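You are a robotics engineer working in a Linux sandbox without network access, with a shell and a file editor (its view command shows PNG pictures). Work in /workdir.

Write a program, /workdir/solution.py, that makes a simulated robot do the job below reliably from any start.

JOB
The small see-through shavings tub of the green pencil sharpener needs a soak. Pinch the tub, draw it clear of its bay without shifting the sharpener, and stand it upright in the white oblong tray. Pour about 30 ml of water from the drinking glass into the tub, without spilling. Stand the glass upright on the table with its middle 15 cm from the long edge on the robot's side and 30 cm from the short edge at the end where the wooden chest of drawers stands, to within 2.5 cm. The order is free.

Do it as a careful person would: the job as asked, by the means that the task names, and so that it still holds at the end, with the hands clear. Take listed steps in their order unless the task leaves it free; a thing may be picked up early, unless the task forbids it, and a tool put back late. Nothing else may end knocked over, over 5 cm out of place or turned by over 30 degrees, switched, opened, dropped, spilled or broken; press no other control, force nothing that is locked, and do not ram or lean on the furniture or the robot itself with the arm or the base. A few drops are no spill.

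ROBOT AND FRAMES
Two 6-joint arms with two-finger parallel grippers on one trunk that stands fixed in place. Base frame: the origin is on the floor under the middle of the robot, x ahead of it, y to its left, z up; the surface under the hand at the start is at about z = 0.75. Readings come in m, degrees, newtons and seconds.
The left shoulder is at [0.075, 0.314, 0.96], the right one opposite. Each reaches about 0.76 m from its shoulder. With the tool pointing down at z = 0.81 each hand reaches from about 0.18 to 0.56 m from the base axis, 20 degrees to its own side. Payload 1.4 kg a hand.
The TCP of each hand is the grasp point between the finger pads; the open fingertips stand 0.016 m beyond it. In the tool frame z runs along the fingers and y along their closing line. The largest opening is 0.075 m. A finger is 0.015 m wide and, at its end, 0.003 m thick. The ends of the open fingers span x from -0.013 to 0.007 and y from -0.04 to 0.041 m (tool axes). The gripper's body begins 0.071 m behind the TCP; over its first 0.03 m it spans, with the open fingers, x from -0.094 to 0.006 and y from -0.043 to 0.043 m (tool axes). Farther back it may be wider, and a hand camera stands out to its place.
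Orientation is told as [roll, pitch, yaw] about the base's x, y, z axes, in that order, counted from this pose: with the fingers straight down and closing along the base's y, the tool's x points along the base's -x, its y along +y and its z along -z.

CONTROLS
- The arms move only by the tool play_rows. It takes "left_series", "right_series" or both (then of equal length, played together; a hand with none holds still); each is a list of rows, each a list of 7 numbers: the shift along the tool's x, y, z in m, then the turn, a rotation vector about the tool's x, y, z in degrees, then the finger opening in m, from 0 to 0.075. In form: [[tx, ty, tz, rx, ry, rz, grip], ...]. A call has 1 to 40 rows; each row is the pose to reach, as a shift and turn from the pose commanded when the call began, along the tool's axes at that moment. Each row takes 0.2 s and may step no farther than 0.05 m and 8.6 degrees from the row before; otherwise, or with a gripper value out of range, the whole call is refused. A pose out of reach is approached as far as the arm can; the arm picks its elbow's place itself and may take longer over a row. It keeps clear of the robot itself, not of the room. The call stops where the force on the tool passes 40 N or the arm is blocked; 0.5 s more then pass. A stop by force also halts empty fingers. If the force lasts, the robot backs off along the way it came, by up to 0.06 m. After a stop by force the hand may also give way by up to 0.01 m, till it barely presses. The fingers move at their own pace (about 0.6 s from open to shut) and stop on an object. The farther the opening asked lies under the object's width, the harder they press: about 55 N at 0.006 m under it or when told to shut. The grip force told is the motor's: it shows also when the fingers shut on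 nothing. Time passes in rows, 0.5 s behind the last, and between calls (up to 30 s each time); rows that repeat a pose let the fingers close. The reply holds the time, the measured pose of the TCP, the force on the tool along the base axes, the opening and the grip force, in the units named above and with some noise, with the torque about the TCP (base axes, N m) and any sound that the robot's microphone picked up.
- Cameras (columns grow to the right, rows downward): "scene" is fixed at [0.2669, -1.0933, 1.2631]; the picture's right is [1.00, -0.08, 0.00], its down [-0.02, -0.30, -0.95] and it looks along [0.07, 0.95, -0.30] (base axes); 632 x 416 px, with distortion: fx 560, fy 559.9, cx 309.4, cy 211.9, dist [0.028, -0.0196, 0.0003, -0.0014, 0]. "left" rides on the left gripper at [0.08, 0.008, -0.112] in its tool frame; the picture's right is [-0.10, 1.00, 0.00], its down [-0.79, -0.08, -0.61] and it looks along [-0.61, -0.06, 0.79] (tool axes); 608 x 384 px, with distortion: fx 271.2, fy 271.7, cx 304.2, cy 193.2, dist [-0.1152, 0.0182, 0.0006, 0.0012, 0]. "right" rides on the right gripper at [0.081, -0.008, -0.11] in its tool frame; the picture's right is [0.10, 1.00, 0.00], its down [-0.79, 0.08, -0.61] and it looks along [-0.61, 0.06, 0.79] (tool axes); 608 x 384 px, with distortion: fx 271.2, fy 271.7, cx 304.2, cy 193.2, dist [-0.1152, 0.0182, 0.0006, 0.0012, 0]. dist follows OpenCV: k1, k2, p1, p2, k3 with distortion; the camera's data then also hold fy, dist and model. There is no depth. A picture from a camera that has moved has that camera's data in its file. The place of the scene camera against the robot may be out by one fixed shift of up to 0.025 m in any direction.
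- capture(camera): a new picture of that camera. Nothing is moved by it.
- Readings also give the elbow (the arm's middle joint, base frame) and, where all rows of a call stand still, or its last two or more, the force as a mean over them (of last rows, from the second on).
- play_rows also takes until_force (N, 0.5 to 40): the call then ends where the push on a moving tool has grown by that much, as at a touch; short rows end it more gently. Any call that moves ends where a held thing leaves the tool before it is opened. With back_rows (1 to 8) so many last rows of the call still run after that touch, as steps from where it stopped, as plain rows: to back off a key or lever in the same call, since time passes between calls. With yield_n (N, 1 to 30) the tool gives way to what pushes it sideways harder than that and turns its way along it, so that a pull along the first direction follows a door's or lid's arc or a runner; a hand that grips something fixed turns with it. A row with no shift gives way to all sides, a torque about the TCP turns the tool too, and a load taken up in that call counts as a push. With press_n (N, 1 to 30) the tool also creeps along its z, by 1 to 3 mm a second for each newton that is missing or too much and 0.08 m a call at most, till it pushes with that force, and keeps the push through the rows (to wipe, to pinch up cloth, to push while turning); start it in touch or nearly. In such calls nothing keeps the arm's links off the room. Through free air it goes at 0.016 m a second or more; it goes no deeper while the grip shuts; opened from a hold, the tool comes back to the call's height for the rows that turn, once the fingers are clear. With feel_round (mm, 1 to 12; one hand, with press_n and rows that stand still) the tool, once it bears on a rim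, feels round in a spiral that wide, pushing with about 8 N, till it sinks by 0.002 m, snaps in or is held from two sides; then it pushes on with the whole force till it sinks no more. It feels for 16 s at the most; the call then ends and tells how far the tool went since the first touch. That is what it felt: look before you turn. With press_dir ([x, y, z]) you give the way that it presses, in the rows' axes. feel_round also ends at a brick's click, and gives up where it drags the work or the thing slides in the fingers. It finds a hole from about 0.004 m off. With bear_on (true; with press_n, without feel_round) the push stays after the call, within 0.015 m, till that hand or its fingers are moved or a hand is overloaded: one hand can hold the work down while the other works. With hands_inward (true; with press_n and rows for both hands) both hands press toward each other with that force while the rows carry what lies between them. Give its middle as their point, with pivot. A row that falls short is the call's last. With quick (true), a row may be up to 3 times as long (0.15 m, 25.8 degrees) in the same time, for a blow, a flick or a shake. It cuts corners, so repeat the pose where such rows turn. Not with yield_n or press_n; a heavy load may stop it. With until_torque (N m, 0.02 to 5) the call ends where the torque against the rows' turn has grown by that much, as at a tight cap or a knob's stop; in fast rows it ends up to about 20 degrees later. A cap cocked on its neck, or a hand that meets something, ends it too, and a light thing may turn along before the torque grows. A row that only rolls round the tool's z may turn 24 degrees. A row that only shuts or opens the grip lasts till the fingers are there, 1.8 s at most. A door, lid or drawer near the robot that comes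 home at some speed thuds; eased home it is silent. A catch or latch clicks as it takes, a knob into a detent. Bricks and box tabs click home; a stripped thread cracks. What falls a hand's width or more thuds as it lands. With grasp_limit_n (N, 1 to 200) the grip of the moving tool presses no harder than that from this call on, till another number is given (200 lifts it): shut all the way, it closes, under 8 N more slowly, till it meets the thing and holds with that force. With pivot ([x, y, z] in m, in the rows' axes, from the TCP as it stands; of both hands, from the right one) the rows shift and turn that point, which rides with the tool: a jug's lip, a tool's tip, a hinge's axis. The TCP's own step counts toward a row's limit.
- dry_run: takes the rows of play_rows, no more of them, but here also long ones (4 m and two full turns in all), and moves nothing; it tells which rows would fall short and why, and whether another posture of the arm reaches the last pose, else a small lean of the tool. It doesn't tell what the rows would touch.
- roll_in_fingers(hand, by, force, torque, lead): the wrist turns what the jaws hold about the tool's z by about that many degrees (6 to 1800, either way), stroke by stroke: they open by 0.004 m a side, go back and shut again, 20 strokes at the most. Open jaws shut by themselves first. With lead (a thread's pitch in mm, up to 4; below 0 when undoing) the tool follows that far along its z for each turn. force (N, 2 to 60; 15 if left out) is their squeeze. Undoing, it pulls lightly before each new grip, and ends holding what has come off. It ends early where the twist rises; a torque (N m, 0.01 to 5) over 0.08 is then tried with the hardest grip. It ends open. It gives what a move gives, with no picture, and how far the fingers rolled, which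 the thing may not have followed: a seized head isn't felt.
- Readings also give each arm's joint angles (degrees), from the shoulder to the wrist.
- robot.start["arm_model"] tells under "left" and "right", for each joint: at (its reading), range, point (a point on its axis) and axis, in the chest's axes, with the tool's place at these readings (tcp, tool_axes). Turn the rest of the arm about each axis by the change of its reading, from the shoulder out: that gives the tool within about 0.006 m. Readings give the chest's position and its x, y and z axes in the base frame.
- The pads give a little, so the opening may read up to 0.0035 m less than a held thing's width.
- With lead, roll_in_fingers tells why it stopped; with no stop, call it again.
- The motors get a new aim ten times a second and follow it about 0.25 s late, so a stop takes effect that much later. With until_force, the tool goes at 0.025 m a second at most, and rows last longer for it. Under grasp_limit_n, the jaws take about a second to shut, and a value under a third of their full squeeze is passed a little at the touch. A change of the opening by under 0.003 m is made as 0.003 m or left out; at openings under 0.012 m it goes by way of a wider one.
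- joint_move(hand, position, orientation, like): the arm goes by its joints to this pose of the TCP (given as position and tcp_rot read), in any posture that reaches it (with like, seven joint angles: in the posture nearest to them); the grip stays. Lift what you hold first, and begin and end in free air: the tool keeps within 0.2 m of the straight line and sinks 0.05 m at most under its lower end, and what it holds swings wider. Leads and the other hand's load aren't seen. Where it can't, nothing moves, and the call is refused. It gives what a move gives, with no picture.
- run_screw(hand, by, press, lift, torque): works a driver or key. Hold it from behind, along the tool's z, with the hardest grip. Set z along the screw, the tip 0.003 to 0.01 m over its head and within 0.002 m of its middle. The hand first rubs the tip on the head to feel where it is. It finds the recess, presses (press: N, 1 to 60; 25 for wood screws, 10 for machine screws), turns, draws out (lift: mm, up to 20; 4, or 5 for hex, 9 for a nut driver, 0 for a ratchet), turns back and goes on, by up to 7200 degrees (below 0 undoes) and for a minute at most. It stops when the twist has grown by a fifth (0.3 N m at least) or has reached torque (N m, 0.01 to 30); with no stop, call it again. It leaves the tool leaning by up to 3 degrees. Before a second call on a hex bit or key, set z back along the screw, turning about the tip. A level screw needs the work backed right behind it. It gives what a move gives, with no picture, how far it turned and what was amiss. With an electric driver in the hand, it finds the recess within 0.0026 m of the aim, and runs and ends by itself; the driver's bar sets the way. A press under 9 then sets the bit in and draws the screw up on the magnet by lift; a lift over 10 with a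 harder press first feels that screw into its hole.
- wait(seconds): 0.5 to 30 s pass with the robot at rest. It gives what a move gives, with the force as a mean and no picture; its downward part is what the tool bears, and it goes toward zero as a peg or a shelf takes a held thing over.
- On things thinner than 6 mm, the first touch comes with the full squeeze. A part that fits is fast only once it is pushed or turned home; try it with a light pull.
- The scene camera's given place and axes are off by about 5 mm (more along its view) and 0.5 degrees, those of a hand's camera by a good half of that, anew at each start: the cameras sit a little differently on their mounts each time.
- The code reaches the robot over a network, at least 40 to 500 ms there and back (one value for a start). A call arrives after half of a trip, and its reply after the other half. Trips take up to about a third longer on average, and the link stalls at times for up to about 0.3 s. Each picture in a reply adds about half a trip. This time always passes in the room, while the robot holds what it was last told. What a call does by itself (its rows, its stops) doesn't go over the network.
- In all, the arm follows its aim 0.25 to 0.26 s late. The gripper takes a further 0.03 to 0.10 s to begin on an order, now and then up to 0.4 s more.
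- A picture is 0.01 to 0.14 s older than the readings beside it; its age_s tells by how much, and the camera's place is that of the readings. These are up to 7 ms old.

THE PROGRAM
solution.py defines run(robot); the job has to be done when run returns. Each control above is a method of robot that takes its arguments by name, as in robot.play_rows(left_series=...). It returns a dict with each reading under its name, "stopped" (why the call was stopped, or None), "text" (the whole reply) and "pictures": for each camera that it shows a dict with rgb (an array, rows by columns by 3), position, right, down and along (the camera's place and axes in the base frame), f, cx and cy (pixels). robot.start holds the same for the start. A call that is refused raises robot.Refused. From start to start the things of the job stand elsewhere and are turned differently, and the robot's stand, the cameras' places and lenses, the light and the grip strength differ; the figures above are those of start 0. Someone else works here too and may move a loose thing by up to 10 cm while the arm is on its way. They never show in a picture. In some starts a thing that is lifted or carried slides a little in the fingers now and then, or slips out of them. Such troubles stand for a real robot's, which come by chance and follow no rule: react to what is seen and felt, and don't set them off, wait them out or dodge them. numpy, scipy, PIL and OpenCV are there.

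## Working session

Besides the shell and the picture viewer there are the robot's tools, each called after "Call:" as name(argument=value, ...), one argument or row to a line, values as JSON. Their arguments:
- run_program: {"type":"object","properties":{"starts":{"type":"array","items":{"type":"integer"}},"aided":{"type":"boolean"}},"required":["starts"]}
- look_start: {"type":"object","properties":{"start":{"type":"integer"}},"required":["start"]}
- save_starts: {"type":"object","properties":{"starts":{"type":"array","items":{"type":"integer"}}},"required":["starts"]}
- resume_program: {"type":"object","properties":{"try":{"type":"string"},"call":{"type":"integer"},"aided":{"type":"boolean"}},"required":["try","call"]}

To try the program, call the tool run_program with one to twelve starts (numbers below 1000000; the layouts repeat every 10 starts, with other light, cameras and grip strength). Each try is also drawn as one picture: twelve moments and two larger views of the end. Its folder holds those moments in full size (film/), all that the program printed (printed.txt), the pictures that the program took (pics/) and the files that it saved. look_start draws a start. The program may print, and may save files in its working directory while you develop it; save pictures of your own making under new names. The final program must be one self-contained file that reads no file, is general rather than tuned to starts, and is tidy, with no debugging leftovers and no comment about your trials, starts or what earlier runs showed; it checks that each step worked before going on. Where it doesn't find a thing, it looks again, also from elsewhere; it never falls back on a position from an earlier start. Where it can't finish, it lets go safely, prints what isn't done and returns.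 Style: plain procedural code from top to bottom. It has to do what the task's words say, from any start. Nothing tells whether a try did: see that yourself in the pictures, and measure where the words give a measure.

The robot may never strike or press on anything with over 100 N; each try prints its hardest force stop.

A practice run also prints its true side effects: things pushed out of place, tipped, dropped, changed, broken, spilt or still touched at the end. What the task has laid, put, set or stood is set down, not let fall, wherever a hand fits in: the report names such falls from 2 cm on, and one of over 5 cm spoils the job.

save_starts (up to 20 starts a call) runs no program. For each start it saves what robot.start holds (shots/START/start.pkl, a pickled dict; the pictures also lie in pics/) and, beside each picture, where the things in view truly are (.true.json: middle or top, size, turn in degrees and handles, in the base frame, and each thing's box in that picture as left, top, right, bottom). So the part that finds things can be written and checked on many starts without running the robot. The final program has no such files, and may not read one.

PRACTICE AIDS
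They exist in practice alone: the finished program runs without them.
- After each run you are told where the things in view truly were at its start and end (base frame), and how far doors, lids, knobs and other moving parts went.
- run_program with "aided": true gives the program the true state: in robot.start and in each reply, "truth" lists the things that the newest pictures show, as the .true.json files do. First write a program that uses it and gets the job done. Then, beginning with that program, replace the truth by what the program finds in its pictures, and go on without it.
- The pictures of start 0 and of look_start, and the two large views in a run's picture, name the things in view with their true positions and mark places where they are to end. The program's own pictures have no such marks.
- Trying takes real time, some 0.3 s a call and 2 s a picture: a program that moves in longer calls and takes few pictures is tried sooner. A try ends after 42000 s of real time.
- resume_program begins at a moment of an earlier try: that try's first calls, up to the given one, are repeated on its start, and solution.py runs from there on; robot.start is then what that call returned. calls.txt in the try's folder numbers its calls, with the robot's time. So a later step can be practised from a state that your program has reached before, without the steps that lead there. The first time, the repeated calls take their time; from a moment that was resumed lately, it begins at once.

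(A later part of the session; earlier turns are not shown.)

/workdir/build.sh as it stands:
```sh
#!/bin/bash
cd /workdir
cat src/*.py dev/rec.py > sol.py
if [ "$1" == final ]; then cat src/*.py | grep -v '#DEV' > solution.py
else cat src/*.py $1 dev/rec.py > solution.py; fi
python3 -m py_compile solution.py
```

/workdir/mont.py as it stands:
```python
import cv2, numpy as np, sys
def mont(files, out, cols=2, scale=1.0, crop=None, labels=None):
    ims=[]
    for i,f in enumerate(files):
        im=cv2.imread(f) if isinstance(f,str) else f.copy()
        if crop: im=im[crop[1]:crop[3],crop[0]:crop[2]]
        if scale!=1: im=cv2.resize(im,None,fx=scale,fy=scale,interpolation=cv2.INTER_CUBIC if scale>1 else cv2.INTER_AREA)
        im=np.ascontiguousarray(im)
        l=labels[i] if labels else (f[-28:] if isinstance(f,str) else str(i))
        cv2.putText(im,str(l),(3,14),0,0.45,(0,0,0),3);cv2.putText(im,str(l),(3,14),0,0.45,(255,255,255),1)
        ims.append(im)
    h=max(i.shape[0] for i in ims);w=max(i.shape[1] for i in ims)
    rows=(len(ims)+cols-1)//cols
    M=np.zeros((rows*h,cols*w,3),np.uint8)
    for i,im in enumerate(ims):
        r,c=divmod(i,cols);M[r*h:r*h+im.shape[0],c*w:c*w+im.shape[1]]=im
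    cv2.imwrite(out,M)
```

View /workdir/runs/029_start204/film.png

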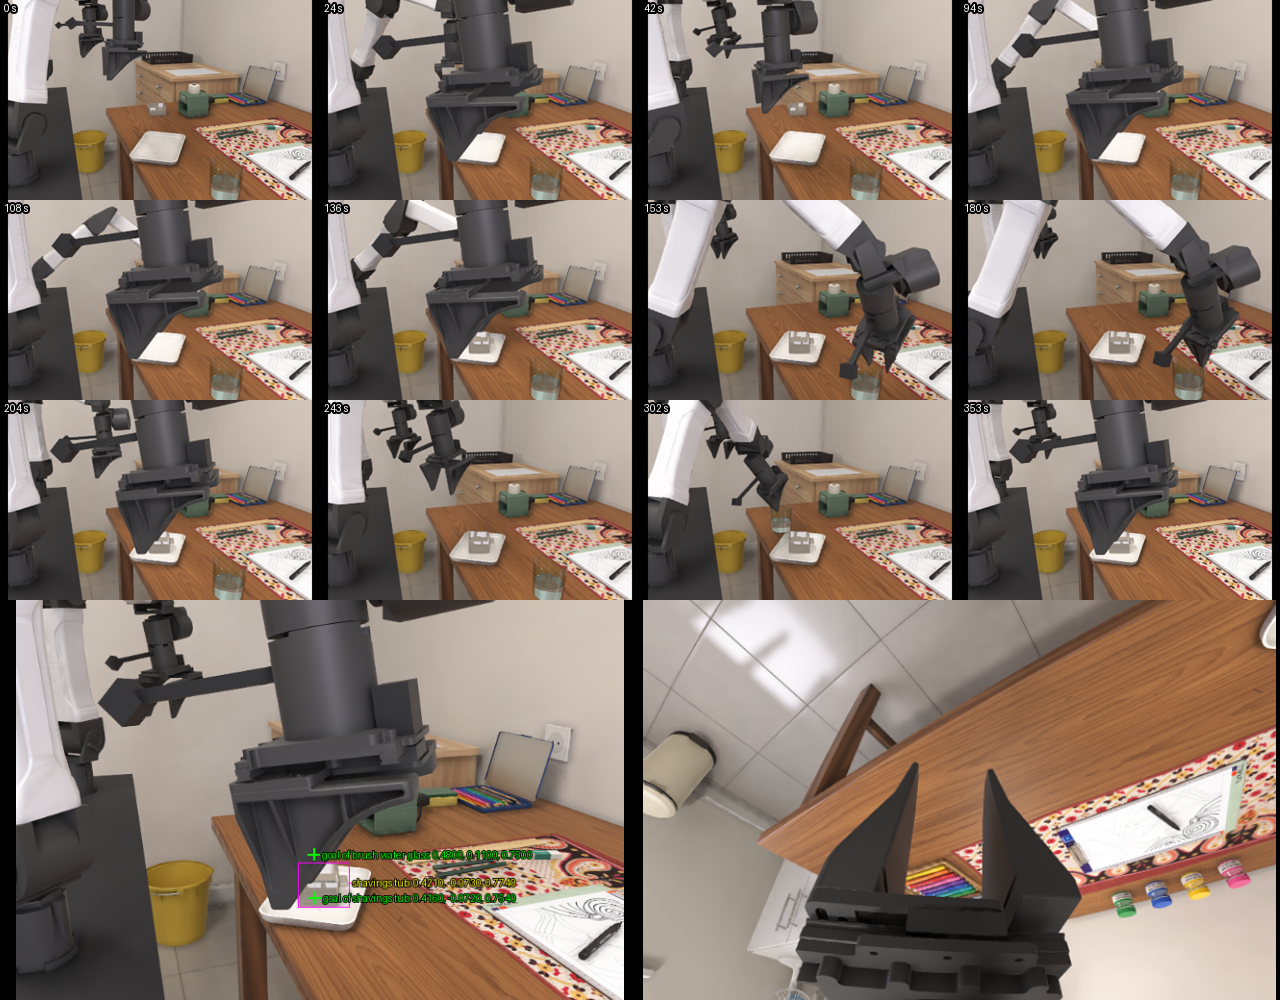

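View /workdir/v/a.png

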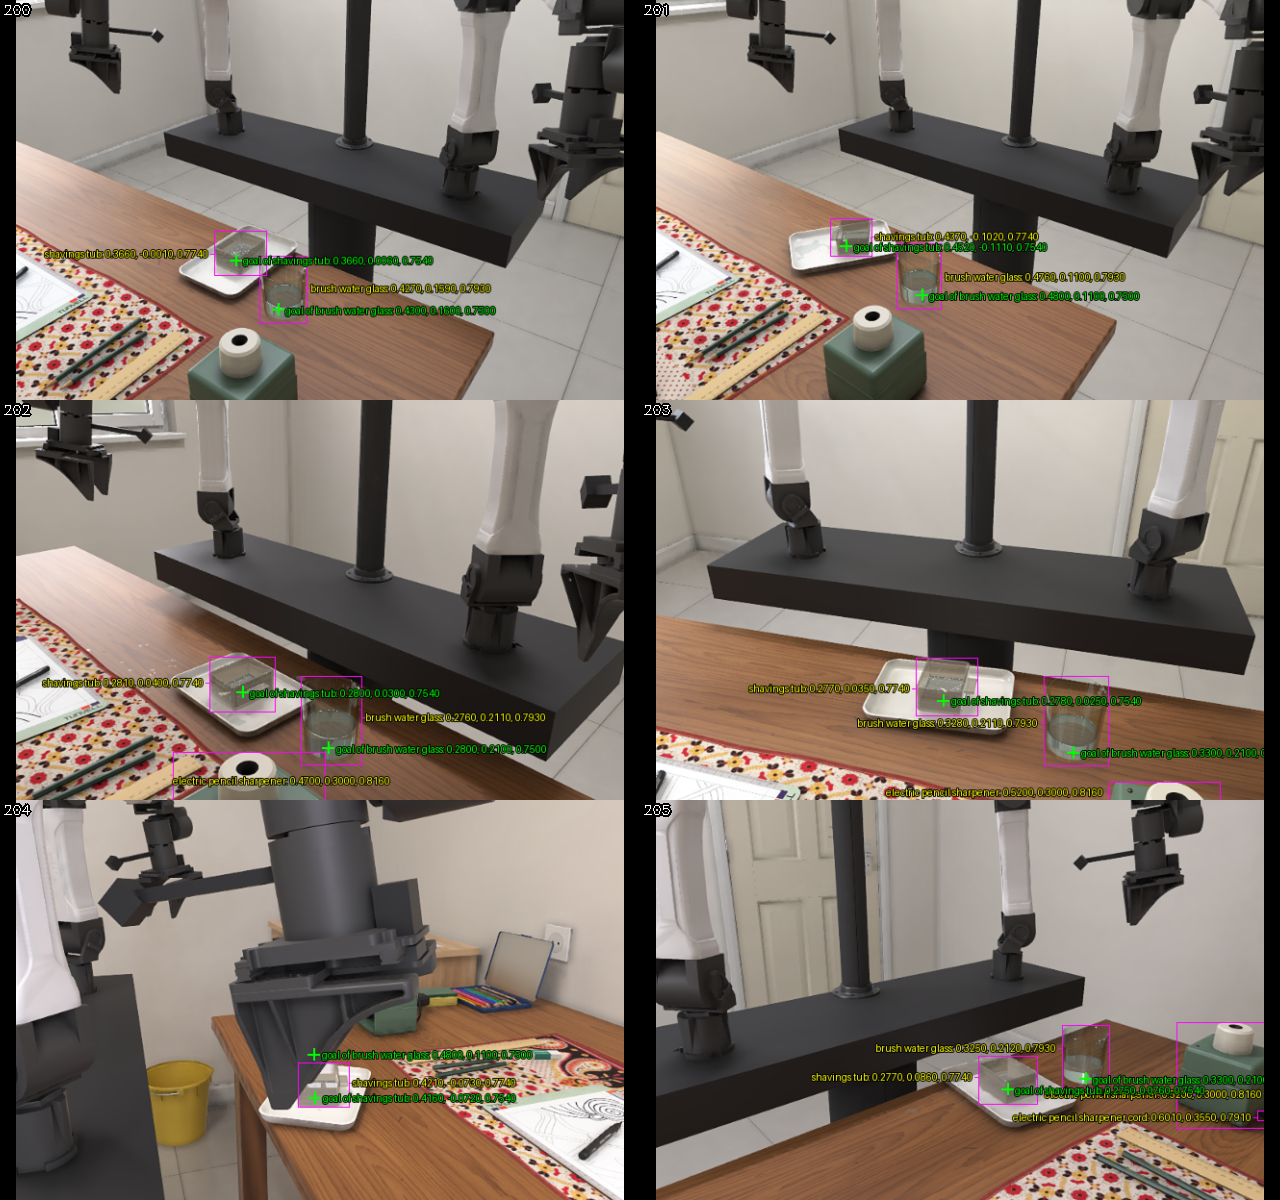

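View /workdir/v/b.png

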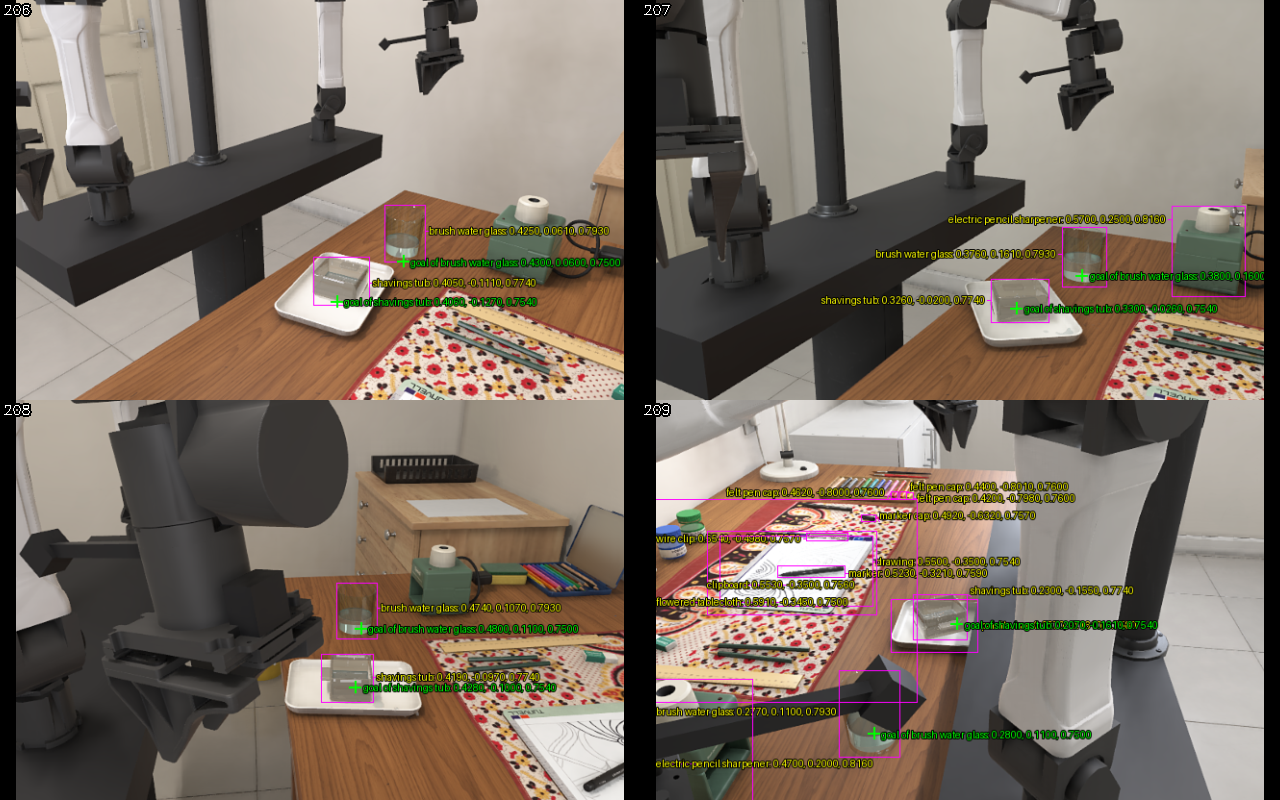

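```bash
cd /workdir/dev; python3 - <<'E'
from ds import *
ims=[];lab=[]
for s,sl in (('202',slice(-8,None)),('204',slice(-4,None))):
    for f in sorted(glob.glob(f'../runs/029_start{s}/pics/*.png'))[sl]:
        ims.append(cv2.resize(cv2.imread(f),(532,336))); lab.append(s+' '+os.path.basename(f))
mont(ims,'/workdir/v/a.png',3,labels=lab)
ims=[];lab=[]
for run in sorted(glob.glob('../runs/029_*')):
    F=sorted(glob.glob(run+'/pics/*.png'))
    for k in (-7,-6,-5,-3,-2):
        ims.append(cv2.resize(cv2.imread(F[k])[40:300,104:504],(300,195))); lab.append(run[-3:]+' '+os.path.basename(F[k])[:3])
mont(ims,'/workdir/v/b.png',5,labels=lab)
E
```

```text
(no output)
```

View /workdir/v/a.png

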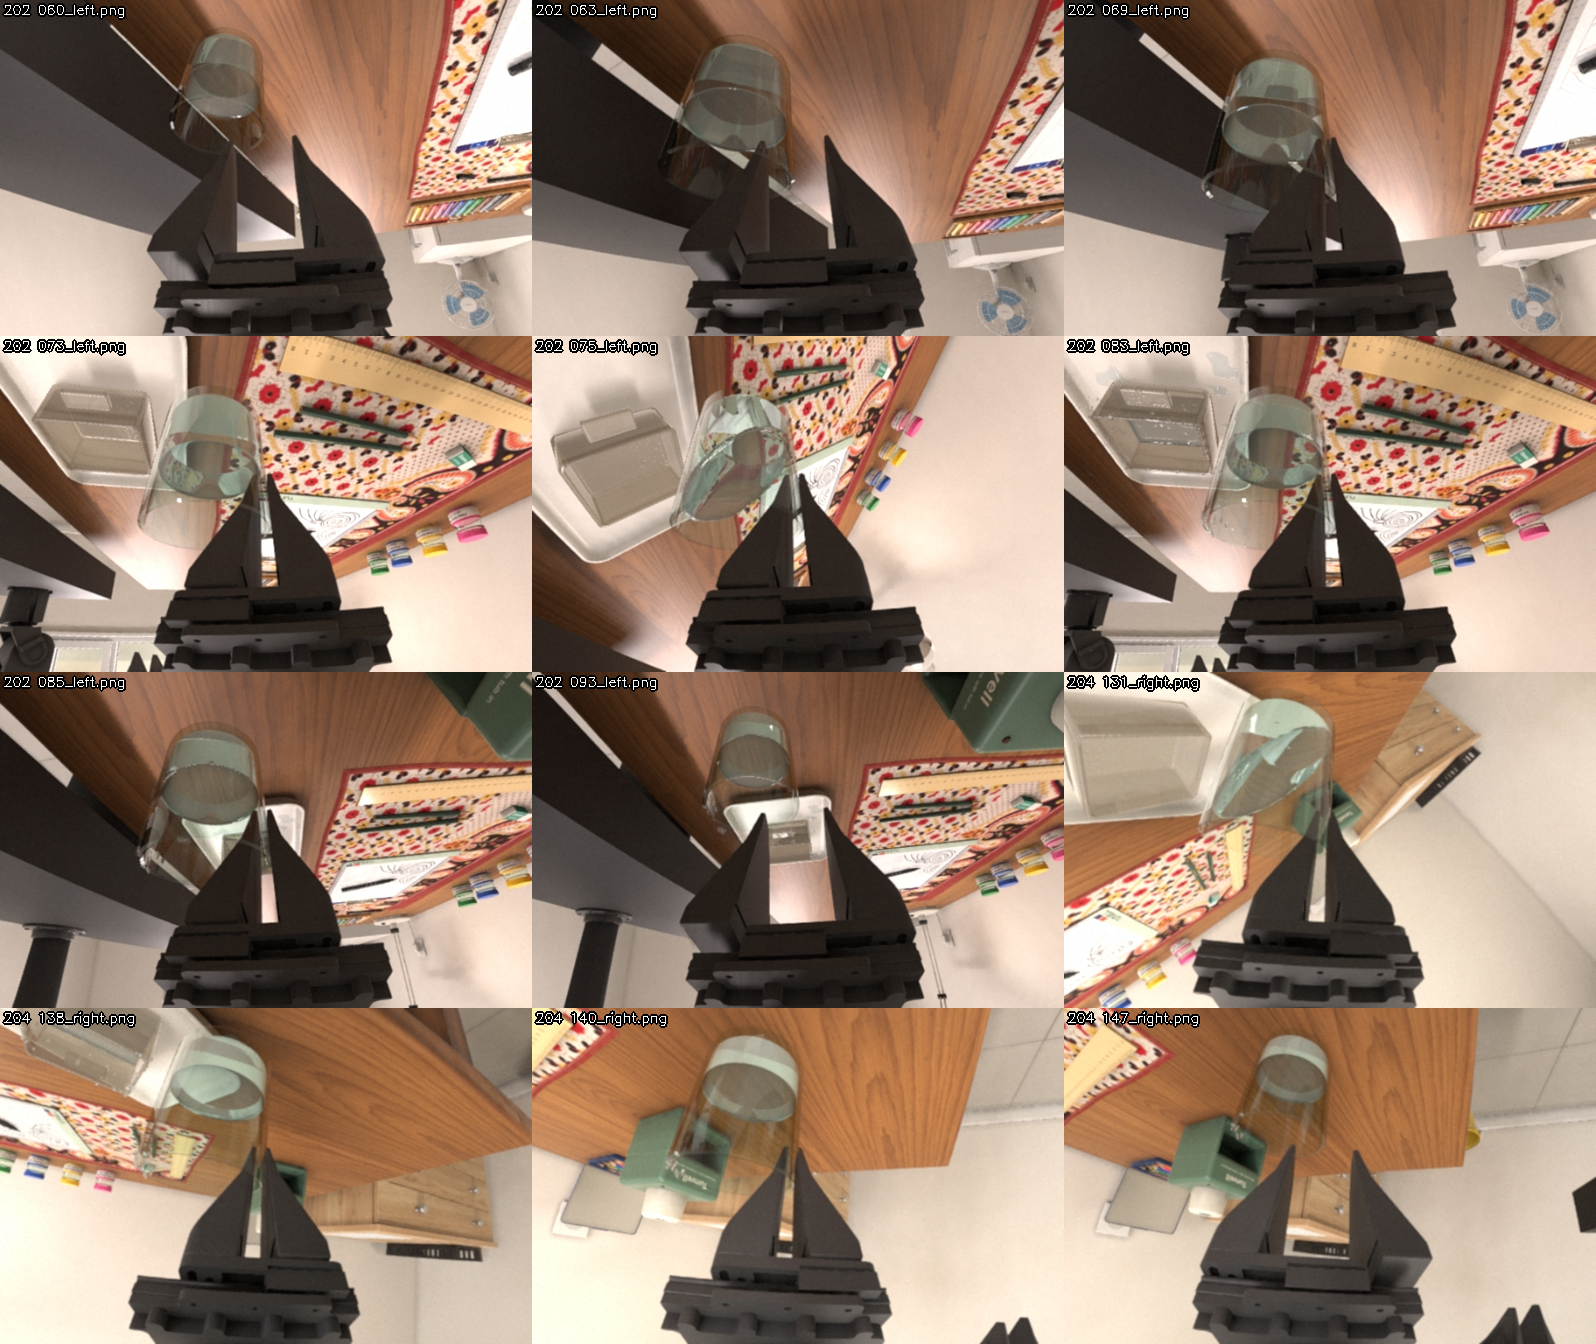

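View /workdir/v/b.png

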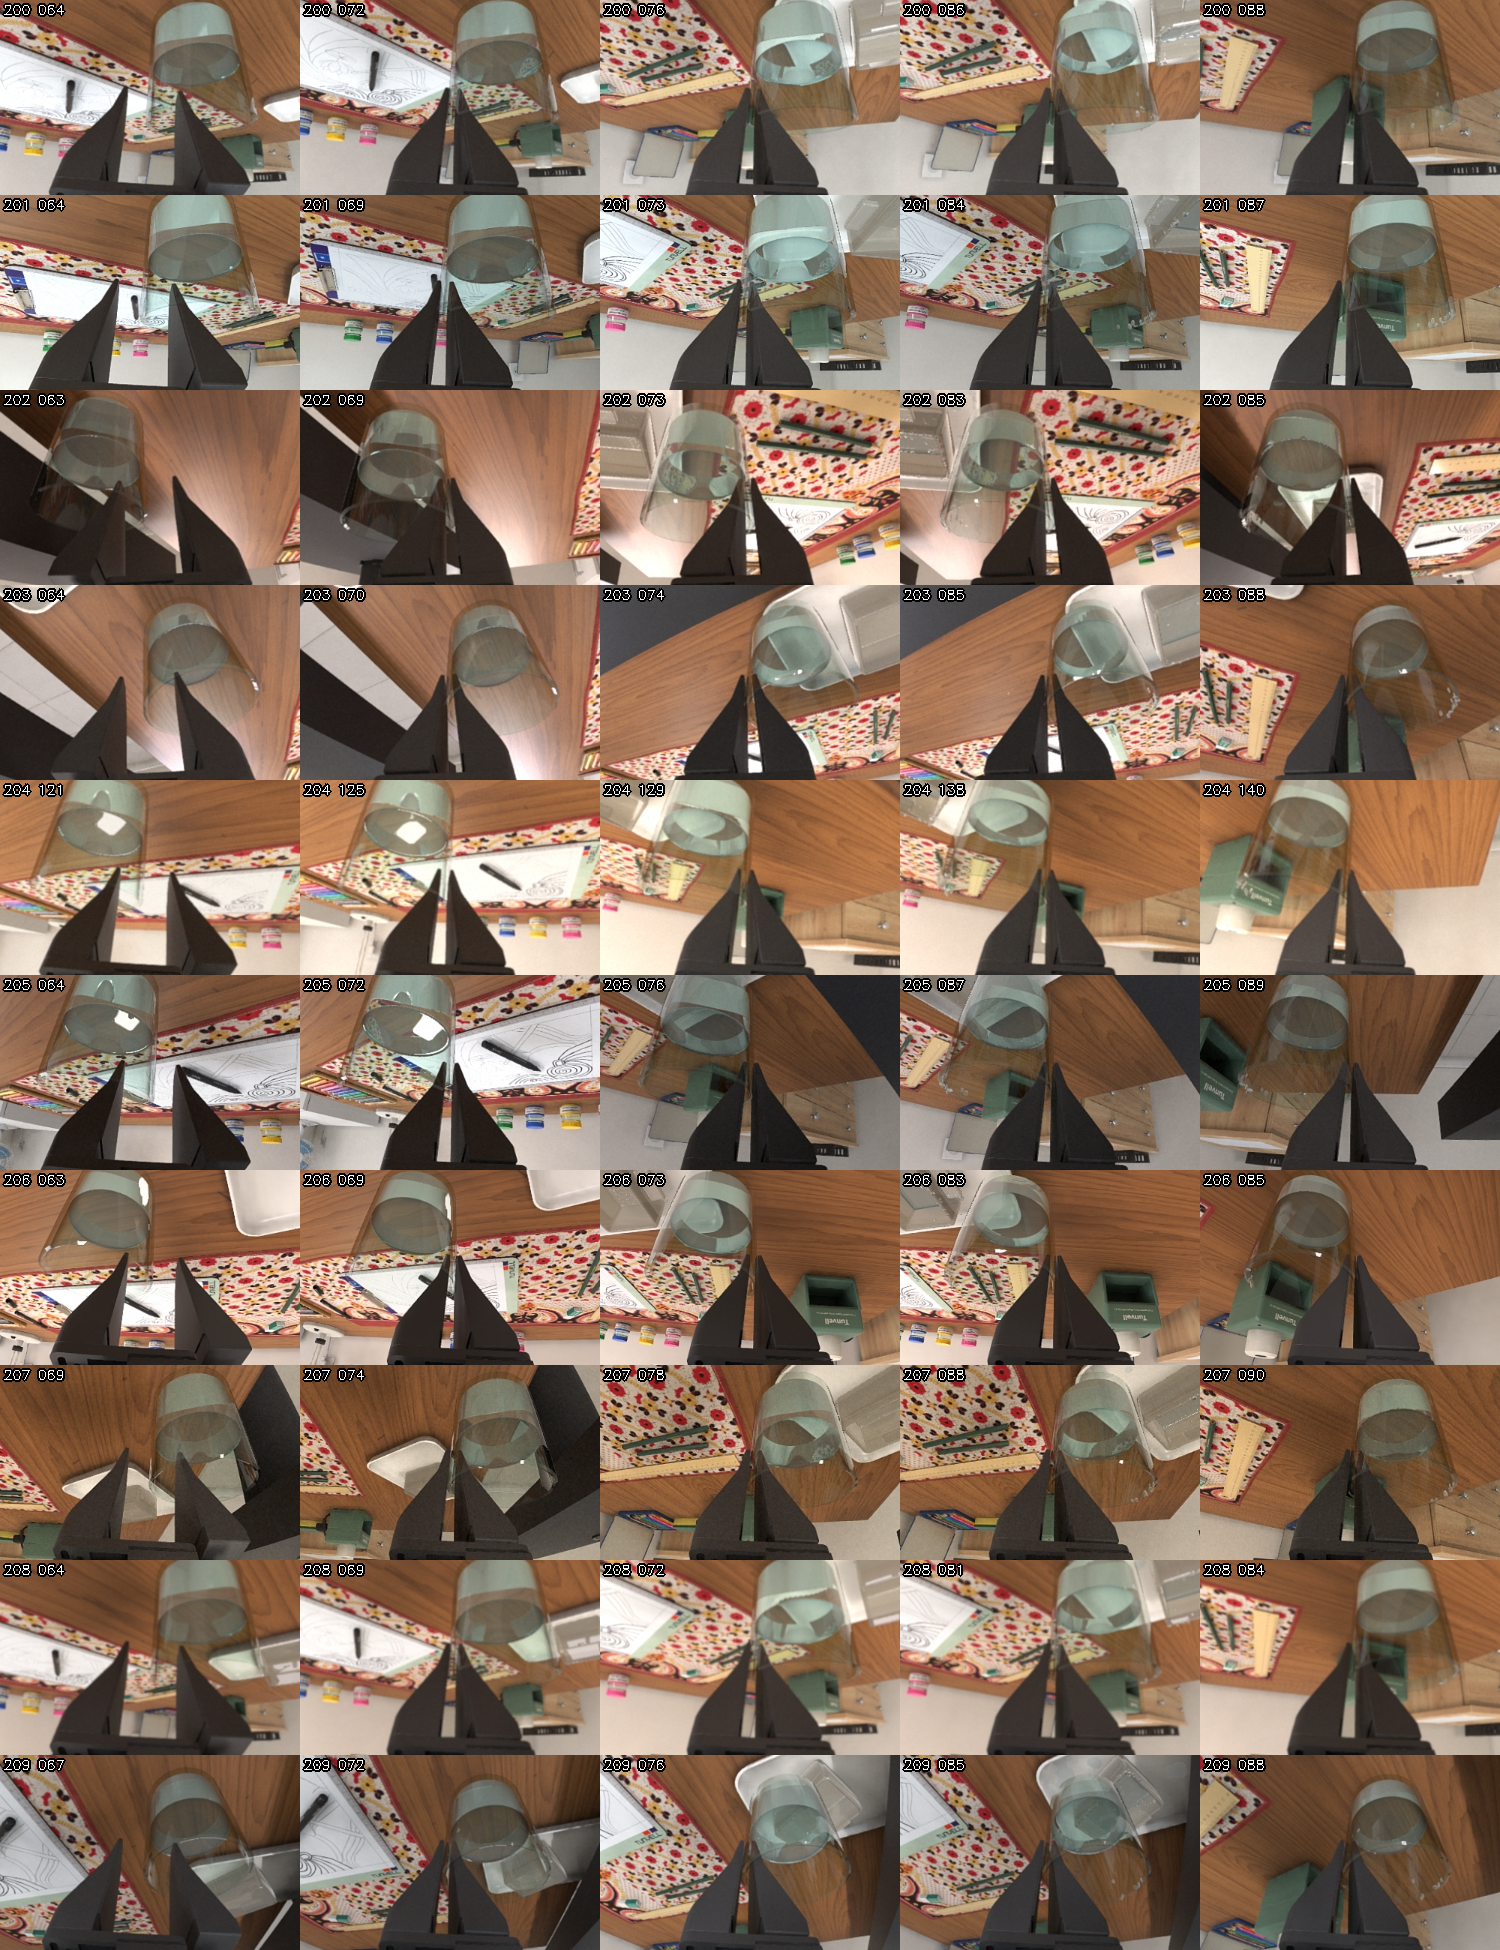

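```bash
cd /workdir; cp solution.py dev/final_v1.py; printf 'def run(robot):\n    robot.capture(camera="right")\n' > solution.py; tail -3 runs/029_start204/calls.txt
```

```text
119 344.4 s play_rows
120 344.7 s capture
121 353.1 s play_rows
```

Call:
resume_program(
  try="029_start204",
  call=120,
)

```text
start 204: the program ran to its end; ended at 346 s after 1 calls; force stops 0; side effects: none; picture: runs/030_start204/film.png
truly, at the start (base frame, m): shavings tub middle [0.524, 0.264, 0.77], turned 170.0 degrees; palette top [0.416, -0.072, 0.754], turned 57.0 degrees; brush water glass middle [0.471, -0.346, 0.793], turned -86.0 degrees; front table edge top [0.45, -0.35, 0.75], turned -90.0 degrees; palette tray middle [0.416, -0.072, 0.758], turned 57.0 degrees
truly, at the end (base frame, m): shavings tub middle [0.421, -0.073, 0.774], turned 71.0 degrees; palette top [0.416, -0.072, 0.754], turned 57.0 degrees; brush water glass middle [0.476, 0.11, 0.793], turned -15.0 degrees; front table edge top [0.45, -0.35, 0.75], turned -90.0 degrees; palette tray middle [0.416, -0.072, 0.758], turned 57.0 degrees; electric pencil sharpener middle [0.67, 0.2, 0.816], turned -90.0 degrees; 2B drawing pencil middle [0.716, -0.035, 0.754], turned -105.0 degrees; HB drawing pencil middle [0.714, -0.061, 0.754], turned -103.0 degrees; electric pencil sharpener cord middle [0.751, 0.255, 0.791]; ruler middle [0.77, 0.018, 0.753], turned 1.0 degrees; electric pencil sharpener plug middle [0.799, 0.28, 0.771], turned -90.0 degrees
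truly, parts that move: wire clip turns from 0 (shut) to 48 (open) degrees: 0.3 at the start, 0.3 to 0.3 on the way, 0.3 at the end
```

```bash
cd /workdir; ./build.sh final; md5sum solution.py dev/final_v1.py runs/029_start200/solution.py; tail -18 solution.py
```

```text
96b75d788a43a982d1447c62b6737aa8  solution.py
96b75d788a43a982d1447c62b6737aa8  dev/final_v1.py
96b75d788a43a982d1447c62b6737aa8  runs/029_start200/solution.py


def run(robot):
    world = new_world(robot)
    for attempt in range(8):
        try:
            find_things(world, survey(world, attempt))
            for _, step, done in STEPS:
                if not done(world):
                    step(world)
            verdict = "Done" if world["poured"] < POUR_ML + 1.5 * POUR_SLACK else "Done but for too much water"
            print(f"{verdict}: {world['poured']:.0f} ml are in the tub.")
            return
        except (Trouble, robot.Refused) as trouble:
            print(f"Trouble: {trouble}.")
        if not recover(world):
            break
    print("Not done:", ", ".join(name for name, _, done in STEPS if not done(world)) or "a last check", end=".\n")
```

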